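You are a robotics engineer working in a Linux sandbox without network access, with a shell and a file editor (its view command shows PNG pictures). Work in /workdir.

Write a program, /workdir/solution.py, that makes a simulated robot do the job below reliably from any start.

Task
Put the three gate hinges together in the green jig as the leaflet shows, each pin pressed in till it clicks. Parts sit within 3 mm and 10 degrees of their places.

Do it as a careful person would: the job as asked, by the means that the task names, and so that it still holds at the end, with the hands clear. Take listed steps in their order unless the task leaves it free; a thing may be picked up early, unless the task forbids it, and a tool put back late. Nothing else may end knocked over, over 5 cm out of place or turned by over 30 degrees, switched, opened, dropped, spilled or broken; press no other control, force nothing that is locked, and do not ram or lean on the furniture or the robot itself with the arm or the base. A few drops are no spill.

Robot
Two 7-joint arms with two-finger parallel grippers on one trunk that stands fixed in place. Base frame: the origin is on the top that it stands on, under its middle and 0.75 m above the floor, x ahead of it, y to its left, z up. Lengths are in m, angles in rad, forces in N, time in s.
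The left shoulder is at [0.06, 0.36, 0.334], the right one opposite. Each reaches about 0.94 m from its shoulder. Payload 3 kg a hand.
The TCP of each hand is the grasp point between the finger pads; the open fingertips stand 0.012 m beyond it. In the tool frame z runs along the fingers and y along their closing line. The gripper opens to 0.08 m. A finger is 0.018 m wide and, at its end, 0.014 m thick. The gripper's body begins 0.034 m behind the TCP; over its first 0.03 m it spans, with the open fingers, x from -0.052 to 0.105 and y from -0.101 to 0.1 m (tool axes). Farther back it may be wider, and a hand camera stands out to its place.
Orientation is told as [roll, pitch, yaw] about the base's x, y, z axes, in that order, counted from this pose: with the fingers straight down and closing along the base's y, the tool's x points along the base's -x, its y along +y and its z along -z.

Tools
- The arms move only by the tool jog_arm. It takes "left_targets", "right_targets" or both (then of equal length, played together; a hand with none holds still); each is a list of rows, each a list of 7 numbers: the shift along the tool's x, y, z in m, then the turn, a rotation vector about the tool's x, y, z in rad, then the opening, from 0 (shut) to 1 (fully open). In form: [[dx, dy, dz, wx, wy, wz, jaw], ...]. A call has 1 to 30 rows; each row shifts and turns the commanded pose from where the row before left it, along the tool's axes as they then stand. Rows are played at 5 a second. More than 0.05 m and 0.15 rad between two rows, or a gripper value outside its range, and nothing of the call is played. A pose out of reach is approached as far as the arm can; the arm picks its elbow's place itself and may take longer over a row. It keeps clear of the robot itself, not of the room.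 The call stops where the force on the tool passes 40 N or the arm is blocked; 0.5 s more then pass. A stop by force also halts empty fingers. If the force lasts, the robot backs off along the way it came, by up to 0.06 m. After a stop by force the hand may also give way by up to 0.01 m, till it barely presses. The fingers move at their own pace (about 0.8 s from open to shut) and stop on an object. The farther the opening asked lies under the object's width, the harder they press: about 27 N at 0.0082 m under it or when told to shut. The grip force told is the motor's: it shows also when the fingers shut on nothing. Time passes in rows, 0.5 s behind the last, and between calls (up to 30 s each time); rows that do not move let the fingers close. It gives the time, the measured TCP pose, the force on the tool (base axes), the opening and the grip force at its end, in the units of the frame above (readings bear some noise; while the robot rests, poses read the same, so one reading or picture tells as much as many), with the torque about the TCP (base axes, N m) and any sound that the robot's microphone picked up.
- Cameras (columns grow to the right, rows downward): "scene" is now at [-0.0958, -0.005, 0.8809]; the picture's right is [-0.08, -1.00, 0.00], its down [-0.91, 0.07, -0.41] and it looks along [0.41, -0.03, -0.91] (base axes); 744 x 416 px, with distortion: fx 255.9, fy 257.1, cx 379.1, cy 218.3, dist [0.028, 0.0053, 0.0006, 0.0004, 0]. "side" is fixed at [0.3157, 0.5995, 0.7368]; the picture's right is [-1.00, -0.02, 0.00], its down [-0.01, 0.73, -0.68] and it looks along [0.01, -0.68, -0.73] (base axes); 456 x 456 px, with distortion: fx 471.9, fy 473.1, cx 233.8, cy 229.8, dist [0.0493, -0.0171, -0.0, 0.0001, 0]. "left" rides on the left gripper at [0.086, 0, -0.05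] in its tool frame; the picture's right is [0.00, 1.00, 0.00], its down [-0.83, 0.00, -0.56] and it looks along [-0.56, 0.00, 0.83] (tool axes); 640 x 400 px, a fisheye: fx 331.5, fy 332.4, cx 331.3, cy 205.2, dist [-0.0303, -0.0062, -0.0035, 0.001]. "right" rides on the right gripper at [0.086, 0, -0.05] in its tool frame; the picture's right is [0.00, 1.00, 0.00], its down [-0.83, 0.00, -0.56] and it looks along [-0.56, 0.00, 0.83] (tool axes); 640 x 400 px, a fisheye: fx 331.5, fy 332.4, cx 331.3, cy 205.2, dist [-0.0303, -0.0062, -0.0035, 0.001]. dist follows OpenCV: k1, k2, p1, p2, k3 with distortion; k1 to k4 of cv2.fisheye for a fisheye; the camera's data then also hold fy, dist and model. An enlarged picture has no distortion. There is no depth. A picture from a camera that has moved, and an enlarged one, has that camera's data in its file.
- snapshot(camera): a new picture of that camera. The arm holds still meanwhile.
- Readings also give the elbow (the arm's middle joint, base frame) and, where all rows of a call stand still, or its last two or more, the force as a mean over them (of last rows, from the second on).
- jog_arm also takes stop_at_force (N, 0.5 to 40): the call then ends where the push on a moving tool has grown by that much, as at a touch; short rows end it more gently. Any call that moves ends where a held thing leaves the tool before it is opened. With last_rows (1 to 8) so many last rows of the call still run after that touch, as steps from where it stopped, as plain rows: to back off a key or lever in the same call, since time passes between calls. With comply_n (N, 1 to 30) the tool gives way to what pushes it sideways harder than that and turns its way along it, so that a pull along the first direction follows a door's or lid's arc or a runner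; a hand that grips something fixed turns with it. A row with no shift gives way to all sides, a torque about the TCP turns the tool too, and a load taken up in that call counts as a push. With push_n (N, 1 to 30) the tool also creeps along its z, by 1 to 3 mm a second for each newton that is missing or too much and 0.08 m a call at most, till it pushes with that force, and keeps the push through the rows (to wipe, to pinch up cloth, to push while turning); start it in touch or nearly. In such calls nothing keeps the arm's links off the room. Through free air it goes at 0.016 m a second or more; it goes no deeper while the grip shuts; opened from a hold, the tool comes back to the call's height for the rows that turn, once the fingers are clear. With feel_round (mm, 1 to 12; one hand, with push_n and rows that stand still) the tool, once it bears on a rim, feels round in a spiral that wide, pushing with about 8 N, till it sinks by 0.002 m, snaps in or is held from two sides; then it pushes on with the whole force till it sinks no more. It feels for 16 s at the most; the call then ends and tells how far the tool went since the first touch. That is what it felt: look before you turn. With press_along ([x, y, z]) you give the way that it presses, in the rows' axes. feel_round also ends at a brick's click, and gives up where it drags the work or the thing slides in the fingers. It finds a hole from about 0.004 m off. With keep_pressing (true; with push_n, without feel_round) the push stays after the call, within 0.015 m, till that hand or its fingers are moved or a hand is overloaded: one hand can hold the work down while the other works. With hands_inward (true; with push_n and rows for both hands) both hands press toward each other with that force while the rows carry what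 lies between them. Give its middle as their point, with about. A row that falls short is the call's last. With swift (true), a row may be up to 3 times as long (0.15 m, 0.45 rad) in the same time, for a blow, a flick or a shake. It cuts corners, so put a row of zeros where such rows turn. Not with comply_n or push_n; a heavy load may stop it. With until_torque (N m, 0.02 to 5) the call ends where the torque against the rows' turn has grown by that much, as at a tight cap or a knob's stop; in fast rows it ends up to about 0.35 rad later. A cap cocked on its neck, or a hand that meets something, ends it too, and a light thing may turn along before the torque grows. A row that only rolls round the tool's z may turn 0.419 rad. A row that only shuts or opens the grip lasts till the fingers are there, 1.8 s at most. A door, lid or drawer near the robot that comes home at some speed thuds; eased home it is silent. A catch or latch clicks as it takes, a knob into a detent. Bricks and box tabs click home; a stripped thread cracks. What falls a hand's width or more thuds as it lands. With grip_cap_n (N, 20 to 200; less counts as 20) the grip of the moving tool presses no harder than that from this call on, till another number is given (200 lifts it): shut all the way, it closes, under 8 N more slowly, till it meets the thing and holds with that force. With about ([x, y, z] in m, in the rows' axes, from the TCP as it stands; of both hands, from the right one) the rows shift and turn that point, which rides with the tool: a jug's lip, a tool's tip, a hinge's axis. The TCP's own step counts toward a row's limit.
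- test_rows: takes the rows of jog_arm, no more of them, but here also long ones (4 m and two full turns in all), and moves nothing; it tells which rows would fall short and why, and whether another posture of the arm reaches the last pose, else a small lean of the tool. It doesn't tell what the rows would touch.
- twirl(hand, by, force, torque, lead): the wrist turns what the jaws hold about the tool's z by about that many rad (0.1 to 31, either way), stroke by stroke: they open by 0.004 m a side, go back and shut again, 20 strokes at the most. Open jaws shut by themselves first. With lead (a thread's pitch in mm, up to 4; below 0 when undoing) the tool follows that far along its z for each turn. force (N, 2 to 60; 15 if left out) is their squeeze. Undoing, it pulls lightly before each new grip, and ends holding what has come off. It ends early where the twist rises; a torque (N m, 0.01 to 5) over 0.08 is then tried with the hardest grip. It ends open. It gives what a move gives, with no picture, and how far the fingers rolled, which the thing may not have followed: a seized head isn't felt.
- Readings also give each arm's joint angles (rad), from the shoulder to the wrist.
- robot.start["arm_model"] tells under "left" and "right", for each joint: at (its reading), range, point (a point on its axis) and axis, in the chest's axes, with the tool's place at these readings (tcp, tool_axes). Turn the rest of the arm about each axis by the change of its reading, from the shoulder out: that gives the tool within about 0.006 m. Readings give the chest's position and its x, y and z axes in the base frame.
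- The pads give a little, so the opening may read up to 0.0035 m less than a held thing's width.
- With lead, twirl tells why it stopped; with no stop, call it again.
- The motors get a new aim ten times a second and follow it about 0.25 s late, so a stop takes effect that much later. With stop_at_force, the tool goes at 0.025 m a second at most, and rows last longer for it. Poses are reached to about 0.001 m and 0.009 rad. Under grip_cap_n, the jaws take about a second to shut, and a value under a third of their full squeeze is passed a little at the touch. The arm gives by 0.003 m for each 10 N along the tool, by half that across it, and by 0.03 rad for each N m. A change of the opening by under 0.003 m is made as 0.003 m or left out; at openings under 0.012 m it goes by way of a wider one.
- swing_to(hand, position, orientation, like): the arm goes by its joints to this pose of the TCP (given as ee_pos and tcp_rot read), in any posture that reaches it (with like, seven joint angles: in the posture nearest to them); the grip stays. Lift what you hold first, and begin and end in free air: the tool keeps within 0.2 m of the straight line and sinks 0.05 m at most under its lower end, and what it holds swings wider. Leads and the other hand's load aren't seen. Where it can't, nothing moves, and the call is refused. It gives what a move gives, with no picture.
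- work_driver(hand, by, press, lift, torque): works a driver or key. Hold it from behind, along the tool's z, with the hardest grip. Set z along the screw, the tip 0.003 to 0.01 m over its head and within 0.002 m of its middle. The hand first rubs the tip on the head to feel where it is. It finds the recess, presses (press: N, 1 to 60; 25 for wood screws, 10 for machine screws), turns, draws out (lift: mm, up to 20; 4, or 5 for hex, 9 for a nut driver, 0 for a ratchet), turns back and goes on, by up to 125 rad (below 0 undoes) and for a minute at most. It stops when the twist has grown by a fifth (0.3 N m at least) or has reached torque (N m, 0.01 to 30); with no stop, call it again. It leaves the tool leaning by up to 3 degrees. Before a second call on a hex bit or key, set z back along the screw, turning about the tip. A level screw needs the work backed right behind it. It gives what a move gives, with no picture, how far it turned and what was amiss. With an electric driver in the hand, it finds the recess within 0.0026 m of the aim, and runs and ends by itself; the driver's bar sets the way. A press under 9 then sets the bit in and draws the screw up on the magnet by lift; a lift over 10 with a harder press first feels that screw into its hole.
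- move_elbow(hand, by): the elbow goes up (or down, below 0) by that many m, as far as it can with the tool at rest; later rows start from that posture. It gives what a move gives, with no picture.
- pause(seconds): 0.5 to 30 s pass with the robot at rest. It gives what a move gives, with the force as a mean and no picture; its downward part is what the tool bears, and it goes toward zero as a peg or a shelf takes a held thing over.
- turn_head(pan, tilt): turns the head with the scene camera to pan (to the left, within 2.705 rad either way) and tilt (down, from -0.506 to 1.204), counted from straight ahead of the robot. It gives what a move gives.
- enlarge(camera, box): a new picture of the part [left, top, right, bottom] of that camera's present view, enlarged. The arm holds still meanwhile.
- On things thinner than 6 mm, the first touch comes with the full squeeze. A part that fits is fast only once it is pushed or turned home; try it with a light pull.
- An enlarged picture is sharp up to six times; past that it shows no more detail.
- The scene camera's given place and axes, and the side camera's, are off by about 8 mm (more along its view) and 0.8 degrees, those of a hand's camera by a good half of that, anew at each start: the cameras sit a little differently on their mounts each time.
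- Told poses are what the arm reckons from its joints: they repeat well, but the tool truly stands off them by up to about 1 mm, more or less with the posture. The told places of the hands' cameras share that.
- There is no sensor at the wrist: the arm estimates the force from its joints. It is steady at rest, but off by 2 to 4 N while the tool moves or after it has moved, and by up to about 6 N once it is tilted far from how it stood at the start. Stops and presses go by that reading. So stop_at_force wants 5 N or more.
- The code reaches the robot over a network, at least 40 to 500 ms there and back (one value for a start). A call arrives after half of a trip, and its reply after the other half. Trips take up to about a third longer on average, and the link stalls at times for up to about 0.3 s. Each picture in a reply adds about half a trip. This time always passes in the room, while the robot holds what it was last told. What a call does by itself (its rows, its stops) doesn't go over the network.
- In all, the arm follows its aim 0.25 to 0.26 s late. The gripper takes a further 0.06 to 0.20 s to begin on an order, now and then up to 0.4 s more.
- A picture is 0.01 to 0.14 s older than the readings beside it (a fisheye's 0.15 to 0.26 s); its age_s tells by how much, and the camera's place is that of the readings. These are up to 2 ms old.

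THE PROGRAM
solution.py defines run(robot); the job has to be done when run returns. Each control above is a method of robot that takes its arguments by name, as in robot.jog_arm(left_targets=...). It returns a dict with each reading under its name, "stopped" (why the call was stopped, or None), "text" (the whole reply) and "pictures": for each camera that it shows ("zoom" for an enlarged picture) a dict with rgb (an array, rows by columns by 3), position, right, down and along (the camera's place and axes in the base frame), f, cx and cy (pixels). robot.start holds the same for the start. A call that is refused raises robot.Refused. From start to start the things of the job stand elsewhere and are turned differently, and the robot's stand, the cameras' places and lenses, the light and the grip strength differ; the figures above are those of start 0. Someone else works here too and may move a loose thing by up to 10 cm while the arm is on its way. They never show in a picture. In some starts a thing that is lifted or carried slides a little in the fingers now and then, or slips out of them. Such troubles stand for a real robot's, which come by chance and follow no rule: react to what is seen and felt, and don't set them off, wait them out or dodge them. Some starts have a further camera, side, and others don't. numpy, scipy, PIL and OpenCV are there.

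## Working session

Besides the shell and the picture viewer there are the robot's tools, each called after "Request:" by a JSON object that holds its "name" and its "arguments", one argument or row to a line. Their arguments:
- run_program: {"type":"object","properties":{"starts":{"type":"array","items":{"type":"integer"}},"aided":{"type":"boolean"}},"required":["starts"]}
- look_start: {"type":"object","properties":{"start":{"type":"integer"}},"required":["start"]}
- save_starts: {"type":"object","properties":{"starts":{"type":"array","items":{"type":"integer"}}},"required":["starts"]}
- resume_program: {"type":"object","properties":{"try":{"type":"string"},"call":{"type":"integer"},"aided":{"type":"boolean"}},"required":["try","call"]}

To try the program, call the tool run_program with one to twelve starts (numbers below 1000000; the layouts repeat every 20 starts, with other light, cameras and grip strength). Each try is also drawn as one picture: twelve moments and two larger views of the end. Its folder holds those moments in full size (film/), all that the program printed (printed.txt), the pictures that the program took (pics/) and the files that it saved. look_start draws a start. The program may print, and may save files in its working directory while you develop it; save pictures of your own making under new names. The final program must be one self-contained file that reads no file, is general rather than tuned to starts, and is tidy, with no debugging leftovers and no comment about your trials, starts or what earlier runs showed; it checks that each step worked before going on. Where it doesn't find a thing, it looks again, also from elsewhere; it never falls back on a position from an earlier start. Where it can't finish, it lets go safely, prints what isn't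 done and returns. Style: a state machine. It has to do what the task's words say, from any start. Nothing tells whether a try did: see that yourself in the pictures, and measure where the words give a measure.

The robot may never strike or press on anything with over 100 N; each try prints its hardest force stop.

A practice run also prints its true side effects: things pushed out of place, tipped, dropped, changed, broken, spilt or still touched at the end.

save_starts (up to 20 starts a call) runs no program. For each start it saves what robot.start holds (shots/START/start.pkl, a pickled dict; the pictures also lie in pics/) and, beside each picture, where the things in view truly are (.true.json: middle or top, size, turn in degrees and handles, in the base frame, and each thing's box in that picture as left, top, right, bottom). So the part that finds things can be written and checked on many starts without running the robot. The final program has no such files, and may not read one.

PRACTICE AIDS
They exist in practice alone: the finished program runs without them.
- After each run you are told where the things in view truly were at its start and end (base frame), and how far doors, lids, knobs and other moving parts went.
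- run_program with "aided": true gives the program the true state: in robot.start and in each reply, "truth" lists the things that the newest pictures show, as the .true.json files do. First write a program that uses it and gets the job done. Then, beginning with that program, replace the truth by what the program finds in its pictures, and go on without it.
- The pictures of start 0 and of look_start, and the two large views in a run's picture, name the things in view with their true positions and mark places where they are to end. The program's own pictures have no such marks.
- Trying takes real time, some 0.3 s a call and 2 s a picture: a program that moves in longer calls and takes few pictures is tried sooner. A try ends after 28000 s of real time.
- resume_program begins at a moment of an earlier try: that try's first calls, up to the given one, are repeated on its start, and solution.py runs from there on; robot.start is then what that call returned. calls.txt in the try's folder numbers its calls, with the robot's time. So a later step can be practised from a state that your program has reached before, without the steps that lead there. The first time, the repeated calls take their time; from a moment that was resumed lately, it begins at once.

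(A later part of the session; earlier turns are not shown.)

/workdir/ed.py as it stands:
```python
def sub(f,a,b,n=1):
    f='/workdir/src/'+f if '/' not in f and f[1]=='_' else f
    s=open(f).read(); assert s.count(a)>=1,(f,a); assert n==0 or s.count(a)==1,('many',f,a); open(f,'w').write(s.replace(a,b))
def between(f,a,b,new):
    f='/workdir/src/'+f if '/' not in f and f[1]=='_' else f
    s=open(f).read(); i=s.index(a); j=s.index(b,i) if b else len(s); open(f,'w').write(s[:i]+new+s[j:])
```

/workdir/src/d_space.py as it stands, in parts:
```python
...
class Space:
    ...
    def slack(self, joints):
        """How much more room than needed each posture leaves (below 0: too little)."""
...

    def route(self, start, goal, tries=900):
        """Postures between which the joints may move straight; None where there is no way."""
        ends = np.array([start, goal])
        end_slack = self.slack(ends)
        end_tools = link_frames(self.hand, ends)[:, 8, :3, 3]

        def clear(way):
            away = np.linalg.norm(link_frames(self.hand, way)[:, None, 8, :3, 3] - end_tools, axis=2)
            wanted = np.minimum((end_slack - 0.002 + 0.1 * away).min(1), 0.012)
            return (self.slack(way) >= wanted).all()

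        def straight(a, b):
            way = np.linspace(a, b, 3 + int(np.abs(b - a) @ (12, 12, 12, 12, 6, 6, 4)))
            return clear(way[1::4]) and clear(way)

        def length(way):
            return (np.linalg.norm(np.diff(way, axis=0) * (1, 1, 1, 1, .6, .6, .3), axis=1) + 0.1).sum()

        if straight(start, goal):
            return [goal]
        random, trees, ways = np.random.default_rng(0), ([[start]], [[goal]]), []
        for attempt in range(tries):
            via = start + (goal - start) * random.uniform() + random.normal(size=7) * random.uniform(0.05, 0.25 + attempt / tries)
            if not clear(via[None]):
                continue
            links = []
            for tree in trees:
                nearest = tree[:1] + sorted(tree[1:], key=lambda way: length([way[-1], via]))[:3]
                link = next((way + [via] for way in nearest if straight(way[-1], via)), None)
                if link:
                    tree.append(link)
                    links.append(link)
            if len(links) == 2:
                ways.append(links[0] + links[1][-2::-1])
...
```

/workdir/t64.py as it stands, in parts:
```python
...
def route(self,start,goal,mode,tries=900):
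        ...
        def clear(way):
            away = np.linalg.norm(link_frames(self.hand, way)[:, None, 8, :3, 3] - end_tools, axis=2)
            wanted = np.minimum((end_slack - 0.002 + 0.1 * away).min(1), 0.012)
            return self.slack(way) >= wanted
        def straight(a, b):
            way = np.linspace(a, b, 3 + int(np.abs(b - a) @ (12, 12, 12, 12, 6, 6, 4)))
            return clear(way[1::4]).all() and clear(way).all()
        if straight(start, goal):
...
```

```bash
cd /workdir && python3 - <<'E'
from ed import *
sub('d_space.py','tries=900','tries=2400')
sub('d_space.py','''            return (self.slack(way) >= wanted).all()
''','''            return self.slack(way) >= wanted
''')
sub('d_space.py','return clear(way[1::4]) and clear(way)','return clear(way[1::4]).all() and clear(way).all()')
between('d_space.py','''        for attempt in range(tries):''','''            links = []''','''        shares = random.uniform(size=(tries, 1)) + random.normal(size=(tries, 7)) * random.uniform(0, 0.6, (tries, 1))
        strays = random.normal(size=(tries, 7)) * random.uniform(0.04, np.linspace(0.25, 1, tries))[:, None]
        vias = start + (goal - start) * np.clip(shares, 0, 1) + strays
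        for via in (via for batch in np.array_split(vias, 24) for via in batch[clear(batch)]):
''')
E
export OMP_NUM_THREADS=1 OPENBLAS_NUM_THREADS=1; (python3 offsim.py $(seq 0 9) > o1.txt 2>&1 &) ; timeout 500 python3 offsim.py $(seq 10 19) > o2.txt 2>&1; sleep 75; cat o1.txt o2.txt
```

```text
0 27s swings 58 len 56 sing 0 famA 0
1 16s swings 48 len 44 sing 0 famA 0
2 13s swings 47 len 41 sing 0 famA 0
3 30s swings 58 len 54 sing 0 famA 0 slide:l
4 25s swings 49 len 57 sing 0 famA 0
5 21s swings 50 len 55 sing 0 famA 0
6 69s swings 65 len 71 sing 0 famA 0 l1:r32 s8 slide:r w0:!the right arm has no free wa
7 20s swings 51 len 47 sing 0 famA 0
8 34s swings 63 len 45 sing 0 famA 0 w2:l6 s15
9 15s swings 49 len 34 sing 0 famA 0 slide:l
10 24s swings 57 len 40 sing 0 famA 0
11 16s swings 53 len 47 sing 0 famA 0
12 16s swings 42 len 58 sing 0 famA 0
13 40s swings 53 len 44 sing 0 famA 0
14 16s swings 48 len 43 sing 0 famA 0 slide:l
15 27s swings 57 len 54 sing 0 famA 0 l1:r30 s14 slide:l
16 13s swings 45 len 39 sing 0 famA 0
17 19s swings 51 len 37 sing 0 famA 0
18 23s swings 42 len 42 sing 0 famA 0
19 31s swings 65 len 57 sing 0 famA 0 l1:r30 s14 slide:r
```

```bash
cd /workdir && grep -n "carry: the part slipped" -B22 -A22 runs/025_start113/printed.txt | cut -c1-260
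```

```text
102--- check
103-# see_socket [0.2 0.7 0.2 | 0.0 0.0 -0.0] q 0.48
104-# note small lower leaf [0.3 0.4 -1.3 | -0.0 -0.1 0.3] True [0.65 0.44 0.34 0.32]
105-===== medium lower leaf [0.2137 0.1966 0.011 ] 7
106-# grip ('left', 0) cost 1.09 slack 19
107-  [116] 131s jog_arm l  p[0.1864, -0.1243, 0.083] r[0.011, 0.021, -1.932] F[-0.4, 0.0, 0.1] w0.038 
108-  [117] 133s swing_to l  p[0.2289, -0.1377, 0.1145] r[0.407, 0.113, -2.473] F[-1.1, -0.1, 1.8] w0.038 dq 0.04 
109-  [118] 136s swing_to l  p[0.2934, 0.2715, 0.1243] r[0.004, 0.035, -2.771] F[-1.6, -0.1, -1.1] w0.038 dq 0.05 
110-  [119] 138s swing_to l  p[0.2139, 0.1961, 0.1019] r[0.0, 0.002, -3.018] F[-1.7, 0.5, 0.7] w0.038 dq 0.03 
111-  [121] 139s pause l {'seconds': 0.5} p[0.2139, 0.1963, 0.1019] r[0.002, 0.0, -3.016] F[-1.5, 0.6, 0.8] w0.038 
112-# see_lying [-0.0 -0.7 -0.3 | 0.0 0.1 -0.1] q 0.70
113-# see_lying [2.3 -0.5 -0.2 | 0.0 0.0 0.0] q 0.23
114--- grasp
115-  [123] 142s jog_arm l {'stop_at_force': 8} p[0.2137, 0.1961, 0.0519] r[0.0, 0.0, -3.016] F[-0.9, -0.1, 0.6] w0.038 
116-# miss [-0.0 0.2 0.2 | 0.0 0.0 0.0] True
117-# see_lying [-0.0 0.0 0.4 | -0.0 -0.0 -0.0] q 0.62
118-# see_lying [-0.1 -0.0 0.0 | 0.0 -0.0 0.1] q 0.20
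119-  [125] 143s jog_arm l  p[0.2138, 0.1961, 0.0523] r[-0.003, 0.002, -3.016] F[-0.6, -0.3, 0.7] w0.0228 
120-  [126] 145s jog_arm l  p[0.2138, 0.1964, 0.1019] r[-0.003, 0.0, -3.016] F[-0.7, 0.4, -1.9] w0.0228 
121-# see_held [-0.3 -0.0 0.9 | 0.1 -0.3 -0.1] q 0.63 5
122--- carry
123-  [128] 148s swing_to l  p[0.2926, 0.2395, 0.1263] r[0.117, -0.174, -2.075] F[-1.0, 0.0, 1.5] w0.0 dq 0.82 stopped (left hand): the held thing left the tool
124:carry: the part slipped out of the fingers
125--- back_off
126-  [129] 150s jog_arm l  p[0.2925, 0.2392, 0.1262] r[0.117, -0.174, -2.077] F[-0.9, 0.4, 1.6] w0.03 
127-  [130] 150s jog_arm l  p[0.2926, 0.239, 0.15] r[0.117, -0.174, -2.077] F[-1.3, 1.1, 1.8] w0.03 
128--- search
129-  [131] 154s swing_to l  p[0.3564, 0.2838, 0.2131] r[0.0, 0.431, 0.103] F[-1.1, 0.1, 0.8] w0.03 dq 0.02 
130-  [133] 156s pause l {'seconds': 0.5} p[0.3564, 0.2837, 0.2129] r[0.002, 0.433, 0.101] F[-1.1, 0.1, 0.8] w0.03 
131-  [140] 158s swing_to l  p[0.353, 0.1796, 0.2125] r[0.002, 0.434, -0.298] F[-0.1, 1.8, 0.2] w0.03 dq 0.06 
132-  [142] 160s pause l {'seconds': 0.5} p[0.353, 0.1796, 0.2125] r[0.002, 0.434, -0.298] F[0.0, 1.8, 0.3] w0.03 
133-  [149] 164s swing_to r  p[0.2863, -0.2316, 0.2846] r[-0.005, 0.427, 0.302] F[1.1, 0.2, 0.0] w0.08 dq 0.01 
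134-  [151] 165s pause r {'seconds': 0.5} p[0.2866, -0.2319, 0.2846] r[-0.004, 0.43, 0.3] F[1.1, 0.1, -0.1] w0.08 
135-  [158] 168s swing_to r  p[0.3672, -0.4171, 0.2844] r[0.002, 0.431, -0.3] F[-0.5, 1.1, -0.2] w0.08 dq 0.00 
136-  [160] 169s pause r {'seconds': 0.5} p[0.3672, -0.4167, 0.2843] r[0.0, 0.431, -0.299] F[-0.3, 1.5, 0.1] w0.08 
137-  [167] 172s swing_to l  p[0.374, 0.1177, 0.2731] r[-0.003, 0.43, -0.005] F[-0.4, 0.4, 1.2] w0.03 dq 0.08 
138-  [169] 173s pause l {'seconds': 0.5} p[0.3741, 0.1177, 0.2732] r[-0.003, 0.43, -0.005] F[-0.5, 0.4, 1.2] w0.03 
139-  [176] 175s swing_to l  p[0.2938, 0.2781, 0.2726] r[-0.007, 0.429, -0.002] F[-0.8, -0.3, 0.8] w0.03 dq 0.05 
140-  [178] 176s pause l {'seconds': 0.5} p[0.2939, 0.2779, 0.2725] r[0.002, 0.428, 0.002] F[-0.5, -0.1, 0.8] w0.03 
141-  [185] 180s swing_to r  p[0.3864, -0.1816, 0.2846] r[-0.003, 0.428, 0.299] F[-0.6, -0.1, 1.1] w0.08 dq 0.01 
142-  [187] 181s pause r {'seconds': 0.5} p[0.3864, -0.1816, 0.2846] r[-0.003, 0.428, 0.299] F[-0.7, -0.1, 1.1] w0.08 
143-  [194] 184s swing_to r  p[0.2787, -0.4496, 0.2845] r[0.002, 0.429, 0.002] F[1.0, 0.3, -0.8] w0.08 dq 0.01 
144-  [196] 185s pause r {'seconds': 0.5} p[0.2796, -0.4497, 0.2843] r[0.0, 0.429, 0.003] F[0.6, -0.4, -0.9] w0.08 
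145-  [203] 188s swing_to r  p[0.3366, -0.0319, 0.2847] r[-0.002, 0.429, 0.302] F[-1.4, -0.9, 0.3] w0.08 dq 0.07 
146-  [205] 189s pause r {'seconds': 0.5} p[0.3367, -0.0323, 0.2847] r[0.0, 0.429, 0.3] F[-1.4, -0.9, 0.4] w0.08 
```

```bash
cd /workdir && diff -r src_v3 src; ls runs | tail -10
```

```text
diff -r src_v3/c_kin.py src/c_kin.py
80a81,92
> def tool_rates(hand, frames):
>     """How fast each joint shifts and turns the tool."""
>     axes = frames[:, 1:8, :3, 2] * JOINT_SIGN[hand][:, None]
>     return np.concatenate([np.cross(axes, frames[:, 8:, :3, 3] - frames[:, 1:8, :3, 3]), axes], 2)
> 
> 
> def agility(hand, frames):
>     """How far the arm is from a singular posture."""
>     rates = tool_rates(hand, frames)
>     return np.sqrt(np.abs(np.linalg.eigvalsh(transposed(rates) @ rates)[:, 0]))
> 
> 
94,95c106
<         axes = frames[:, 1:8, :3, 2] * JOINT_SIGN[hand][:, None]
<         rates = np.concatenate([np.cross(axes, frames[:, 8:, :3, 3] - frames[:, 1:8, :3, 3]), axes], 2)
---
>         rates = tool_rates(hand, frames)
diff -r src_v3/d_space.py src/d_space.py
9a10,13
> # Near a singular posture, or folded with its elbow far out, the robot takes ways of its own, blind to the room.
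> LEAST_AGILITY = 0.03
> FOLDED_OUTWARD = np.array([2.8, 1.05, 0.42])
> 
89c93,94
<                        0.25 * (joint_room(joints) - GAP_JOINT)], axis=0)
---
>                        0.25 * (joint_room(joints) - GAP_JOINT), agility(self.hand, frames) - LEAST_AGILITY,
>                        0.25 * (FOLDED_OUTWARD - joints[:, 3:6] * (1, -1, 1)).max(1)], axis=0)
91c96
<     def route(self, start, goal, tries=900):
---
>     def route(self, start, goal, tries=2400):
100c105
<             return (self.slack(way) >= wanted).all()
---
>             return self.slack(way) >= wanted
104c109
<             return clear(way[1::4]) and clear(way)
---
>             return clear(way[1::4]).all() and clear(way).all()
112,115c117,120
<         for attempt in range(tries):
<             via = start + (goal - start) * random.uniform() + random.normal(size=7) * random.uniform(0.05, 0.25 + attempt / tries)
<             if not clear(via[None]):
<                 continue
---
>         shares = random.uniform(size=(tries, 1)) + random.normal(size=(tries, 7)) * random.uniform(0, 0.6, (tries, 1))
>         strays = random.normal(size=(tries, 7)) * random.uniform(0.04, np.linspace(0.25, 1, tries))[:, None]
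>         vias = start + (goal - start) * np.clip(shares, 0, 1) + strays
>         for via in (via for batch in np.array_split(vias, 24) for via in batch[clear(batch)]):
024_start91
024_start92
025_start101
025_start103
025_start104
025_start113
025_start116
025_start117
025_start66
025_start88
```

View /workdir/runs/025_start113/film.png

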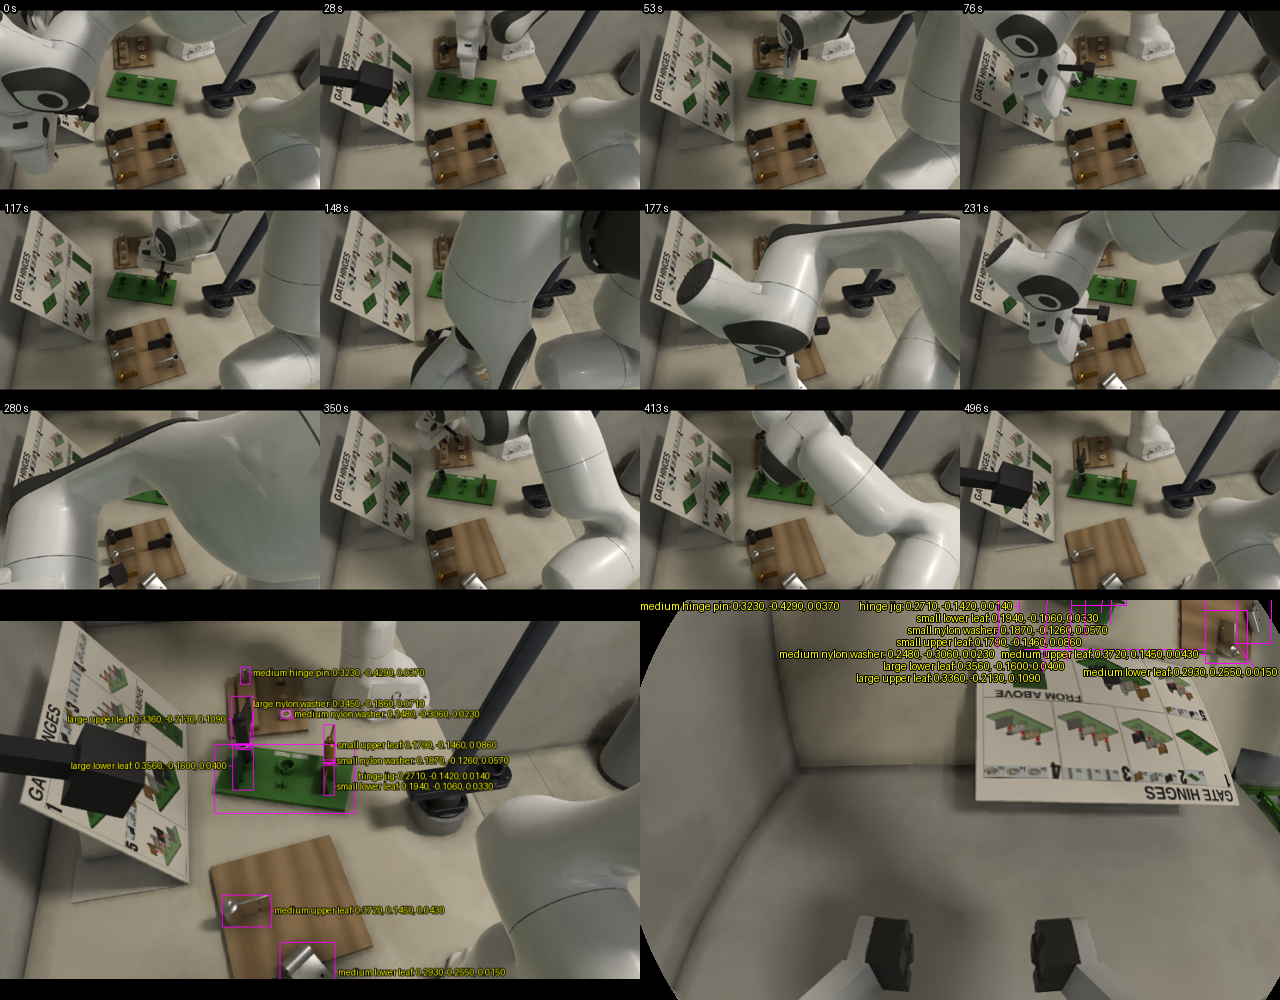

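```bash
cd /workdir && ls && wc -l src/*.py && cat dev.sh build.sh
```

```text
bound.pkl
brief.sh
build.sh
cam0.py
cases
cases.py
core.py
dev.py
dev.sh
devlib.py
dimfit.py
dimfit2.py
dimshapes.py
drop1.py
drops.py
ed.py
ends.py
exp1.py
exp1run.py
exp2run.py
exp3.py
exp4.py
exp5.py
go46.sh
hard1.pkl
hard2.pkl
harness.py
harness2.py
ims1.pkl
ims4.pkl
insp.txt
inspect0.py
job1.py
job2.py
kin.py
mem.py
misses.py
mont.py
near.pkl
o1.txt
o2.txt
o_new.txt
o_old.txt
offplan.py
offsim.py
pics
probe1.py
probe2.py
r_a.txt
r_b.txt
reach.py
reach2.py
replay.py
runs
scan.py
shots
solution.py
src
src_v1
src_v2
src_v3
start0
swings.pkl
t1.py
t10.py
t11.py
t12.py
t13.py
t14.py
t15.py
t16.py
t17.py
t18.py
t19.py
t2.py
t20.py
t21.py
t22.py
t23.py
t24.py
t25.py
t26.py
t27.py
t28.py
t29.py
t3.py
t30.py
t31.py
t32.py
t33.py
t4.py
t40.py
t41.py
t42.py
t43.py
t44.py
t45.py
t46.py
t47.py
t5.py
t50.py
t51.py
t52.py
t53.py
t54.py
t55.py
t56.py
t57.py
t58.py
t59.py
t6.py
t60.py
t61.py
t62.py
t63.py
t64.py
t7.py
t8.py
t9.py
truth.py
v1.py
x1.py
xlib.py
xlib2.py
   16 src/a_head.py
   74 src/b_geom.py
  109 src/c_kin.py
  140 src/d_space.py
  101 src/e_rig.py
   74 src/f_shape.py
  262 src/g_things.py
  194 src/h_sight.py
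  139 src/h_sweep.py
  123 src/i_pilot.py
  184 src/j_scout.py
  424 src/k_job.py
 1840 total
#!/bin/bash
cd /workdir; ./build.sh src/[a-k]_*.py harness2.py "$@" harness.py && python3 -c "import solution"
#!/bin/bash
cd /workdir; cat "$@" > solution.py
```

```bash
cd /workdir && cat src/k_job.py
```

```text
# ---------------------------------------------------------------- the job

LIFT, LOOK_GAP, FINGER_PLAY = 0.05, 0.022, 0.014
MOST_TRIES = 12
FOOT_ROOM = 0.15


class State(Enum):
    SURVEY = auto()
    CALIBRATE = auto()
    FIND_PARTS = auto()
    NEXT_PART = auto()
    SEARCH = auto()
    SLIDE_BOARD = auto()
    APPROACH = auto()
    GRASP = auto()
    CARRY = auto()
    INSERT = auto()
    RELEASE = auto()
    CHECK = auto()
    TAMP = auto()
    SET_DOWN = auto()
    LET_GO = auto()
    BACK_OFF = auto()
    INSPECT = auto()
    PARK = auto()
    DONE = auto()


class Job:
    """The state machine. Each state is the method of its name, which gives the next state."""

    def __init__(self, robot):
        self.rig, self.bench = Rig(robot), Bench()
        self.eyes, self.pilot = Eyes(self.rig), Pilot(self.rig, self.bench)
        self.scout = Scout(self.pilot, self.eyes)
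        self.surveys, self.inspections, self.slid, self.given_up = 0, 0, False, set()
        self.part = self.hand = self.grip = self.grip_name = None
        self.held = self.taken_from = self.missed_at = self.goal = None
        self.insertions = 0

    def run(self):
        state = State.SURVEY
        while state is not State.DONE:
            try:
                state = getattr(self, state.name.lower())()
            except Trouble as trouble:
                print(f"{state.name.lower()}: {trouble}")
                state = self.way_out(state, trouble)
        undone = [part.name for part in self.bench.parts if not part.seated]
        print("Not in place: " + ", ".join(undone) if undone else "All three hinges are together.")

    def way_out(self, state, trouble):
        """The state that follows a step which went wrong."""
        if state is State.PARK:
            return State.DONE
        if self.part is None:
            return State.SURVEY if self.surveys < 3 else State.PARK
        if state is State.FIND_PARTS:
            self.bench.surveyed = True
        if isinstance(trouble, Slipped):
            self.missed_at, self.part.frame = self.rig.tool(self.hand)[:3, 3], None
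            self.forget_load()
        if self.held is not None:
            return State.LET_GO if state is State.SET_DOWN else State.SET_DOWN
        if state is State.SEARCH:
            self.part.tries += MOST_TRIES // 2
        return State.NEXT_PART if state in (State.SEARCH, State.BACK_OFF) else State.BACK_OFF

    # ------------------------------------------------------------ getting to know the bench

    def survey(self):
        self.surveys += 1
        self.scout.survey((0.21, 0.08, 0.32)[self.surveys - 1])
        return State.CALIBRATE

    def calibrate(self):
        for hand in HANDS[::-1]:
            self.pilot.travel(OTHER[hand], REST_POSTURES[0])
            self.scout.calibrate(hand)
        self.scout.find_leaflet()
        return State.FIND_PARTS

    def find_parts(self):
        self.scout.find_parts()
        return State.NEXT_PART

    def next_part(self):
        """The first part in the leaflet's order that is not in place yet."""
        bench = self.bench
        if not bench.surveyed:
            return State.FIND_PARTS
        for part in bench.parts:
            if part.tries >= MOST_TRIES and not part.seated:
                self.given_up.add(part.size)
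            if part.seated or part.size in self.given_up:
                continue
            self.part, self.insertions = part, 0
            part.tries += 1
            if part.frame is None:
                return State.SEARCH
            if not part.reach and apart(part.frame, bench.jig @ part.seat) < 4 * MM:
                return State.TAMP
            cramped = part.kind == "washer" and not self.slid and bench.room_for_washers() < FOOT_ROOM
            return State.SLIDE_BOARD if cramped else State.APPROACH
        return State.INSPECT if self.inspections < 3 else State.PARK

    def search(self):
        place = self.bench.jig[:3, 3] if self.missed_at is None else self.missed_at
        self.bench.note(self.part, self.scout.search(self.part, place))
        return State.NEXT_PART

    def slide_board(self):
        """Push the pin board a little away from the arm's foot, so that a hand gets at the washers."""
        bench, rig, gap = self.bench, self.rig, 0.011
        self.slid, away = True, bench.pin_block[:3, 1]
        length = gap + min(0.035, FOOT_ROOM + 0.02 - bench.room_for_washers())
        place = apply(bench.pin_block, (0, -PIN_BLOCK_HALF[1] - gap - FINGER_WIDTH / 2, BOARD_TOP + FINGERTIP + 5 * MM))
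        tools = [tool_down(place, yaw_of(bench.pin_block) + side * np.pi / 2, pitch)
                 for side in (-1, 1) for pitch in (0, -0.17, 0.17)]
        self.take_up_either(tools, LIFT, [], FULL_OPENING)
        if not self.lower([(0.03, 0.01), (0, 0.005)], (8,), 2.5 * MM):
            raise Trouble("the fingers do not get behind the pin block")
        rig.jog(self.hand, shifted(self.goal, length * away), strides=0.002, stop_at_force=15)
        tool = rig.tool(self.hand)
        bench.shift_pin_board(max(0, difference(self.goal, tool)[:3] @ away - gap) * away)
        rig.jog(self.hand, shifted(tool, -0.006 * away), shifted(tool, LIFT * UP - 0.006 * away))
        return State.NEXT_PART

    def take_up_either(self, tools, lift, without, opening):
        """Bring the handier of the empty hands to lift above one of the tool poses, which becomes the goal."""
        choices = [stance for hand in HANDS for stance in self.pilot.stances(hand, tools, lift, without, opening)]
        stance = self.pilot.take_up(sorted(choices, key=lambda stance: stance.cost))
        self.hand, self.goal = stance.hand, stance.tool
        self.rig.set_opening(self.hand, opening)

    # ------------------------------------------------------------ picking up

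    def choose_grip(self):
        """The handiest hand and grip that serve both where the part is and at its seat; gives the stances."""
        part, least, choices = self.part, np.inf, []
        seat, stack = self.bench.jig @ part.seat, self.bench.stack(part.size)
        for (index, grip), hand in product(enumerate(part.grips()), HANDS):
            if grip.cost + 0.6 > least or (hand, index) in part.bad_grips:
                continue
            opening = grip.width + FINGER_PLAY
            here = self.pilot.stances(hand, [part.frame @ tool for tool in grip.tools], LIFT, [part], opening)
            if not here or grip.cost + here[0].cost + 0.3 > least:
                continue
            there = self.pilot.stances(hand, [seat @ tool for tool in grip.tools], part.depth + LOOK_GAP, [part, *stack], opening)
            if there and grip.cost + here[0].cost + there[0].cost < least:
                least, choices = grip.cost + here[0].cost + there[0].cost, here
                self.hand, self.grip, self.grip_name = hand, grip, (hand, index)
        if not choices:
            part.tries = MOST_TRIES
            raise Trouble(f"no grip on the {part.name} is in reach")
        return choices

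    def see_lying(self, spread):
        """Take a close look at the part where it should be. Tells whether it is there, and notes its place."""
        part, fits = self.part, {}
        view = self.eyes.close(self.hand, part.corners(part.frame), 0.004 + 2 * spread)
        screens, tilt = self.bench.screens(part.frame, [part]), 0.004 if part.reach else 0.015
        for other in self.bench.parts:
            if other.kind == part.kind and not other.seated:
                shape = other.core if part.kind == "pin" and part.stored() else other.shape
                fits[other] = locate([view], shape, part.frame, (spread, spread, 0.7 * MM, tilt, tilt, 15 * spread * (part.reach > 0)), screens)
        best = max(fits, key=lambda other: fits[other][1])
        frame, share = fits[best]
        if share < SEEN:
            # Where a part has left its board untouched, others may have been moved with it.
            self.bench.surveyed = not part.stored()
            part.false_leads.append(part.frame)
            self.missed_at, part.frame = part.frame[:3, 3], None
            raise Trouble(f"the {part.name} is not where it was")
        if best is not part:
            part.frame, part.home, best.frame, best.home = best.frame, best.home, part.frame, part.home
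            raise Trouble(f"the {best.name} was taken for the {part.name}")
        part.frame = part.upright(frame)
        return frame

    def approach(self):
        part = self.part
        choices = self.choose_grip()
        self.rig.set_opening(self.hand, self.grip.width + FINGER_PLAY)
        try:
            hold = inverse(part.frame) @ self.pilot.take_up(choices).tool
        except Trouble:
            part.bad_grips.add(self.grip_name)
            raise
        self.see_lying(0.002)
        self.goal = part.frame @ hold
        return State.GRASP

    def height_left(self):
        return self.rig.tool(self.hand)[2, 3] - self.goal[2, 3]

    def lower(self, stages, forces, enough):
        """Go down to the goal through (height, stride) stages till a touch. Tells whether it got low enough."""
        for force in forces:
            ahead = [(height, stride) for height, stride in stages if height < self.height_left() - MM] or stages[-1:]
            self.rig.jog(self.hand, *[shifted(self.goal, height * UP) for height, _ in ahead],
                         strides=[stride for _, stride in ahead], stop_at_force=force)
            if self.height_left() < enough:
                return True
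        return False

    def rise(self, height):
        """Go straight up, till the hand is that high above the goal."""
        self.rig.jog(self.hand, shifted(self.rig.tool(self.hand), (height - self.height_left()) * UP), strides=0.015)

    def grasp(self):
        rig, part, hand = self.rig, self.part, self.hand
        if not self.lower([(0.04, 0.01), (0, 0.01)], (8, 12), 2.5 * MM):
            part.bad_grips.add(self.grip_name)
            raise Trouble(f"the fingers do not get round the {part.name}")
        frame = self.see_lying(0.001)
        self.held, self.taken_from, part.frame = inverse(rig.tool(hand)) @ frame, part.frame, None
        rig.set_opening(hand, 0.0)
        rig.jog(hand, shifted(rig.tool(hand), LIFT * UP))
        self.see_held()
        return State.CARRY

    def see_held(self):
        """Check that the part is in the hand, and note how it sits there: it may have slid down."""
        part, hand = self.part, self.hand
        if self.rig.opening(hand) < max(0.4 * MM, self.grip.width - 4 * MM):
            raise Slipped(f"the {part.name} is not in the hand")
        spreads, sags = (1.2 * MM, MM, 1.5 * MM, 0.015, 0.05, 0.06 * (part.reach > 0)), np.arange(5) * 4 * MM
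        for _ in range(3):
            view = self.eyes.close(hand, part.corners(self.rig.tool(hand) @ self.held))
            before = view.tool @ self.held
            fits = [locate([view], part.shape, shifted(before, -sag * UP), spreads, pivot=view.tool) for sag in sags]
            frame, share = fits[np.argmax([share for _, share in fits] - 6 * sags)]
            self.held = inverse(view.tool) @ frame
            if np.abs(part.corners(frame) - part.corners(before)).max() < 2 * MM:
                break
        self.pilot.load[hand] = part.balls(self.held)
        if share < 0.3:
            raise Trouble(f"the {part.name} does not sit in the hand as it should")

    def forget_load(self):
        self.held, self.pilot.load[self.hand] = None, np.zeros((0, 4))

    # ------------------------------------------------------------ putting in

    def bring_over(self, frames, lift, without):
        """Carry the part to lift above one of the frames; gives that frame."""
        tools = [frame @ inverse(self.held) for frame in frames]
        return self.pilot.take_up(self.pilot.stances(self.hand, tools, lift, without, self.grip.width + 0.01)).tool @ self.held

    def see_socket(self, part):
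        """A close view of the part's place in the jig, and the jig's frame in it; None if the jig is not there."""
        bench, y = self.bench, SOCKETS[part.size, 1]
        seat = bench.jig @ part.seat
        points = [apply(seat, rectangle(-0.022, 0.022, -0.022, 0.022, part.depth)),
                  apply(bench.jig, rectangle(-0.035, 0.04, y - 0.022, y + 0.022, 0.015))]
        if self.held is None:
            points += [part.corners(shifted(seat, lift * UP)) for lift in (0, part.hang_heights()[-1])]
        view = self.eyes.close(self.hand, np.concatenate(points), 0.002)
        screens = bench.screens(seat) + ([] if self.held is None else [(part.shape, view.tool @ self.held)])
        jig, share = locate([view], bench.jig_shape, bench.jig, (1.5 * MM, 1.5 * MM, 0.7 * MM, 0.003, 0.003, 0.005), screens)
        if share < SEEN:
            return view, None
        if apart(jig, bench.jig) > 2 * MM:
            bench.place_jig(standing(*jig[:2, 3], 0, yaw_of(jig)))
        return view, jig

    def see_seat(self):
        """Where the part's seat is, by a close look past the held part; None if the jig is not there."""
        bench, part = self.bench, self.part
        view, jig = self.see_socket(part)
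        if jig is None:
            return None
        seat, stack = jig @ part.seat, bench.stack(part.size)
        if stack:
            base = stack[min(1, len(stack) - 1)]
            screens = [(part.shape, view.tool @ self.held), (bench.jig_shape, jig)]
            screens += [(other.shape, jig @ other.seat) for other in stack if other is not base]
            spreads = (0.6 * MM, 0.6 * MM, (1.5 if base.kind == "pin" else 0.4) * MM, 0.01, 0.01, 0.02 * (base.reach > 0))
            frame, share = locate([view], base.shape, jig @ base.seat, spreads, screens)
            if share > SEEN:
                seat[:2, 3] = apply(frame, base.height * UP)[:2]
        return seat

    def carry(self):
        bench, part = self.bench, self.part
        self.insertions += 1
        if self.insertions > 4:
            raise Trouble(f"the {part.name} does not go in")
        seat = bench.jig @ part.seat
        spins = [0] if part.reach else np.arange(18) * np.pi / 9
        try:
            spin = inverse(seat) @ self.bring_over([seat @ standing(0, 0, 0, yaw) for yaw in spins],
                                                   part.depth + LOOK_GAP, bench.stack(part.size))
        except Trouble as trouble:
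            if not isinstance(trouble, Slipped):
                part.bad_grips.add(self.grip_name)
            raise
        self.see_held()
        seat = self.see_seat()
        if seat is None:
            self.scout.find_jig_again()
            return State.CARRY
        self.goal = seat @ spin @ inverse(self.held)
        return State.INSERT

    def insert(self):
        part, rig = self.part, self.rig
        rig.clicked = False
        rig.jog(self.hand, *[shifted(self.goal, (part.depth + gap) * UP) for gap in (0.015, 0.006)])
        stages = [(part.depth + 2 * MM, 4 * MM), (part.depth - 4 * MM, 2 * MM), (part.stand_off + 3 * MM, 5 * MM),
                  (part.stand_off if part.kind == "washer" else -MM, 1.5 * MM)]
        # A washer is safe to let go once it is over the pin.
        enough = part.depth - 3 * MM if part.kind == "washer" else part.stand_off + 2.5 * MM
        if not self.lower(stages, (10, 14, 18), enough) and not rig.clicked:
            # A part that has slid in the fingers is deeper in than the hand's place tells.
            seat = self.goal @ self.held
            self.see_held()
            self.goal = seat @ inverse(self.held)
            if self.height_left() > enough:
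                self.rise(part.depth + LOOK_GAP)
                return State.CARRY
        self.press_home((16, 22, 28))
        return State.RELEASE

    def press_home(self, forces):
        """Press a pin down, harder each time, till it clicks."""
        for force in forces:
            if self.part.kind == "pin" and not self.rig.clicked:
                self.rig.push_down(self.hand, force)

    def release(self):
        part = self.part
        self.rig.set_opening(self.hand, self.grip.width + 0.01)
        self.forget_load()
        part.frame = self.bench.jig @ part.seat
        self.rise(part.depth + LOOK_GAP)
        return State.TAMP if part.kind == "pin" and not self.rig.clicked else State.CHECK

    def tamp(self):
        """Push a pin home with the tips of the shut fingers, or a washer with the tips astride its pin."""
        part, bench, jig = self.part, self.bench, self.bench.jig
        top = apply(jig @ part.seat, (part.height + FINGERTIP) * UP)
        opening = 0.0 if part.kind == "pin" else 2 * PIN_RADIUS[part.size] + 4 * MM
        self.take_up_either([tool_down(top, yaw) for yaw in np.arange(24) * np.pi / 12],
                            part.depth + LOOK_GAP, [*bench.stack(part.size), part], opening)
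        _, seen = self.see_socket(part)
        if seen is not None and apart(seen, jig) < 5 * MM:
            self.goal, self.rig.clicked = seen @ inverse(jig) @ self.goal, False
            self.lower([(part.depth + 0.004, 0.006), (0, 0.003)], (10, 14), part.stand_off + 2.5 * MM)
            self.press_home((22, 30))
            self.rise(part.depth + LOOK_GAP)
        self.rig.set_opening(self.hand, 0.04)
        return State.CHECK

    def see_in_jig(self, part):
        """Look how the part sits in the jig, and note it."""
        bench = self.bench
        view, jig = self.see_socket(part)
        if jig is None:
            self.hand = self.scout.find_jig_again()
            view, jig = self.see_socket(part)
        if jig is None:
            raise Trouble("the jig is not in sight")
        seat, spreads = jig @ part.seat, (MM, MM, 1.5 * MM, 0.02, 0.02, 0.04 * (part.reach > 0))
        screens = [(bench.jig_shape, jig), *bench.screens(seat, [part])]
        fits = [locate([view], part.shape, shifted(seat, lift * UP), spreads, screens) for lift in part.hang_heights()]
        fits = [(frame, share - 3 * abs(frame[2, 3] - seat[2, 3])) for frame, share in fits
                if share > part.convincing and frame[2, 3] > seat[2, 3] - 2 * MM]
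        bench.note(part, bench.jig @ inverse(jig) @ max(fits, key=lambda fit: fit[1])[0] if fits else None)
        if not part.seated:
            self.missed_at = seat[:3, 3]
            print(f"The {part.name} does not sit as it should.")

    def check(self):
        self.see_in_jig(self.part)
        return State.NEXT_PART

    def inspect(self):
        """Look at each hinge once more, now that all are done."""
        bench = self.bench
        self.inspections += 1
        tops = [bench.stack(size)[-1] for size in range(3) if bench.stack(size)]
        self.hand = self.scout.hover(HANDS, bench.jig[:3, 3], 0.36)
        for part in tops:
            self.see_in_jig(part)
        return State.PARK if all(part.seated for part in tops) else State.NEXT_PART

    # ------------------------------------------------------------ getting out of trouble

    def set_down(self):
        """Put the held part back where it was taken from."""
        self.rig.jog(self.hand, shifted(self.rig.tool(self.hand), 0.03 * UP))
        self.goal = self.bring_over([self.taken_from], LIFT, self.bench.stack(self.part.size)) @ inverse(self.held)
        return State.LET_GO

    def let_go(self):
        """Lower the held part till it rests, and open the hand."""
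        tool = self.rig.tool(self.hand)
        self.goal = shifted(tool, -self.part.corners(tool @ self.held)[:, 2].min() * UP)
        self.missed_at = tool[:3, 3]
        self.forget_load()
        self.lower([(0.03, 0.008), (-MM, 0.003)], (8,), 0.0)
        return State.BACK_OFF

    def back_off(self):
        """Open the hand and lift it clear."""
        if self.hand:
            self.rig.set_opening(self.hand, max(self.rig.aim[self.hand], self.rig.opening(self.hand) + 0.01, 0.03))
            tool = self.rig.tool(self.hand)
            self.rig.jog(self.hand, shifted(tool, np.clip(0.15 - tool[2, 3], 0, 0.06) * UP), strides=0.02)
        return State.NEXT_PART

    def park(self):
        for hand in sorted(HANDS, key=lambda each: each != self.hand):
            self.pilot.travel(hand, REST_POSTURES[0])
        return State.DONE


def run(robot):
    Job(robot).run()
```

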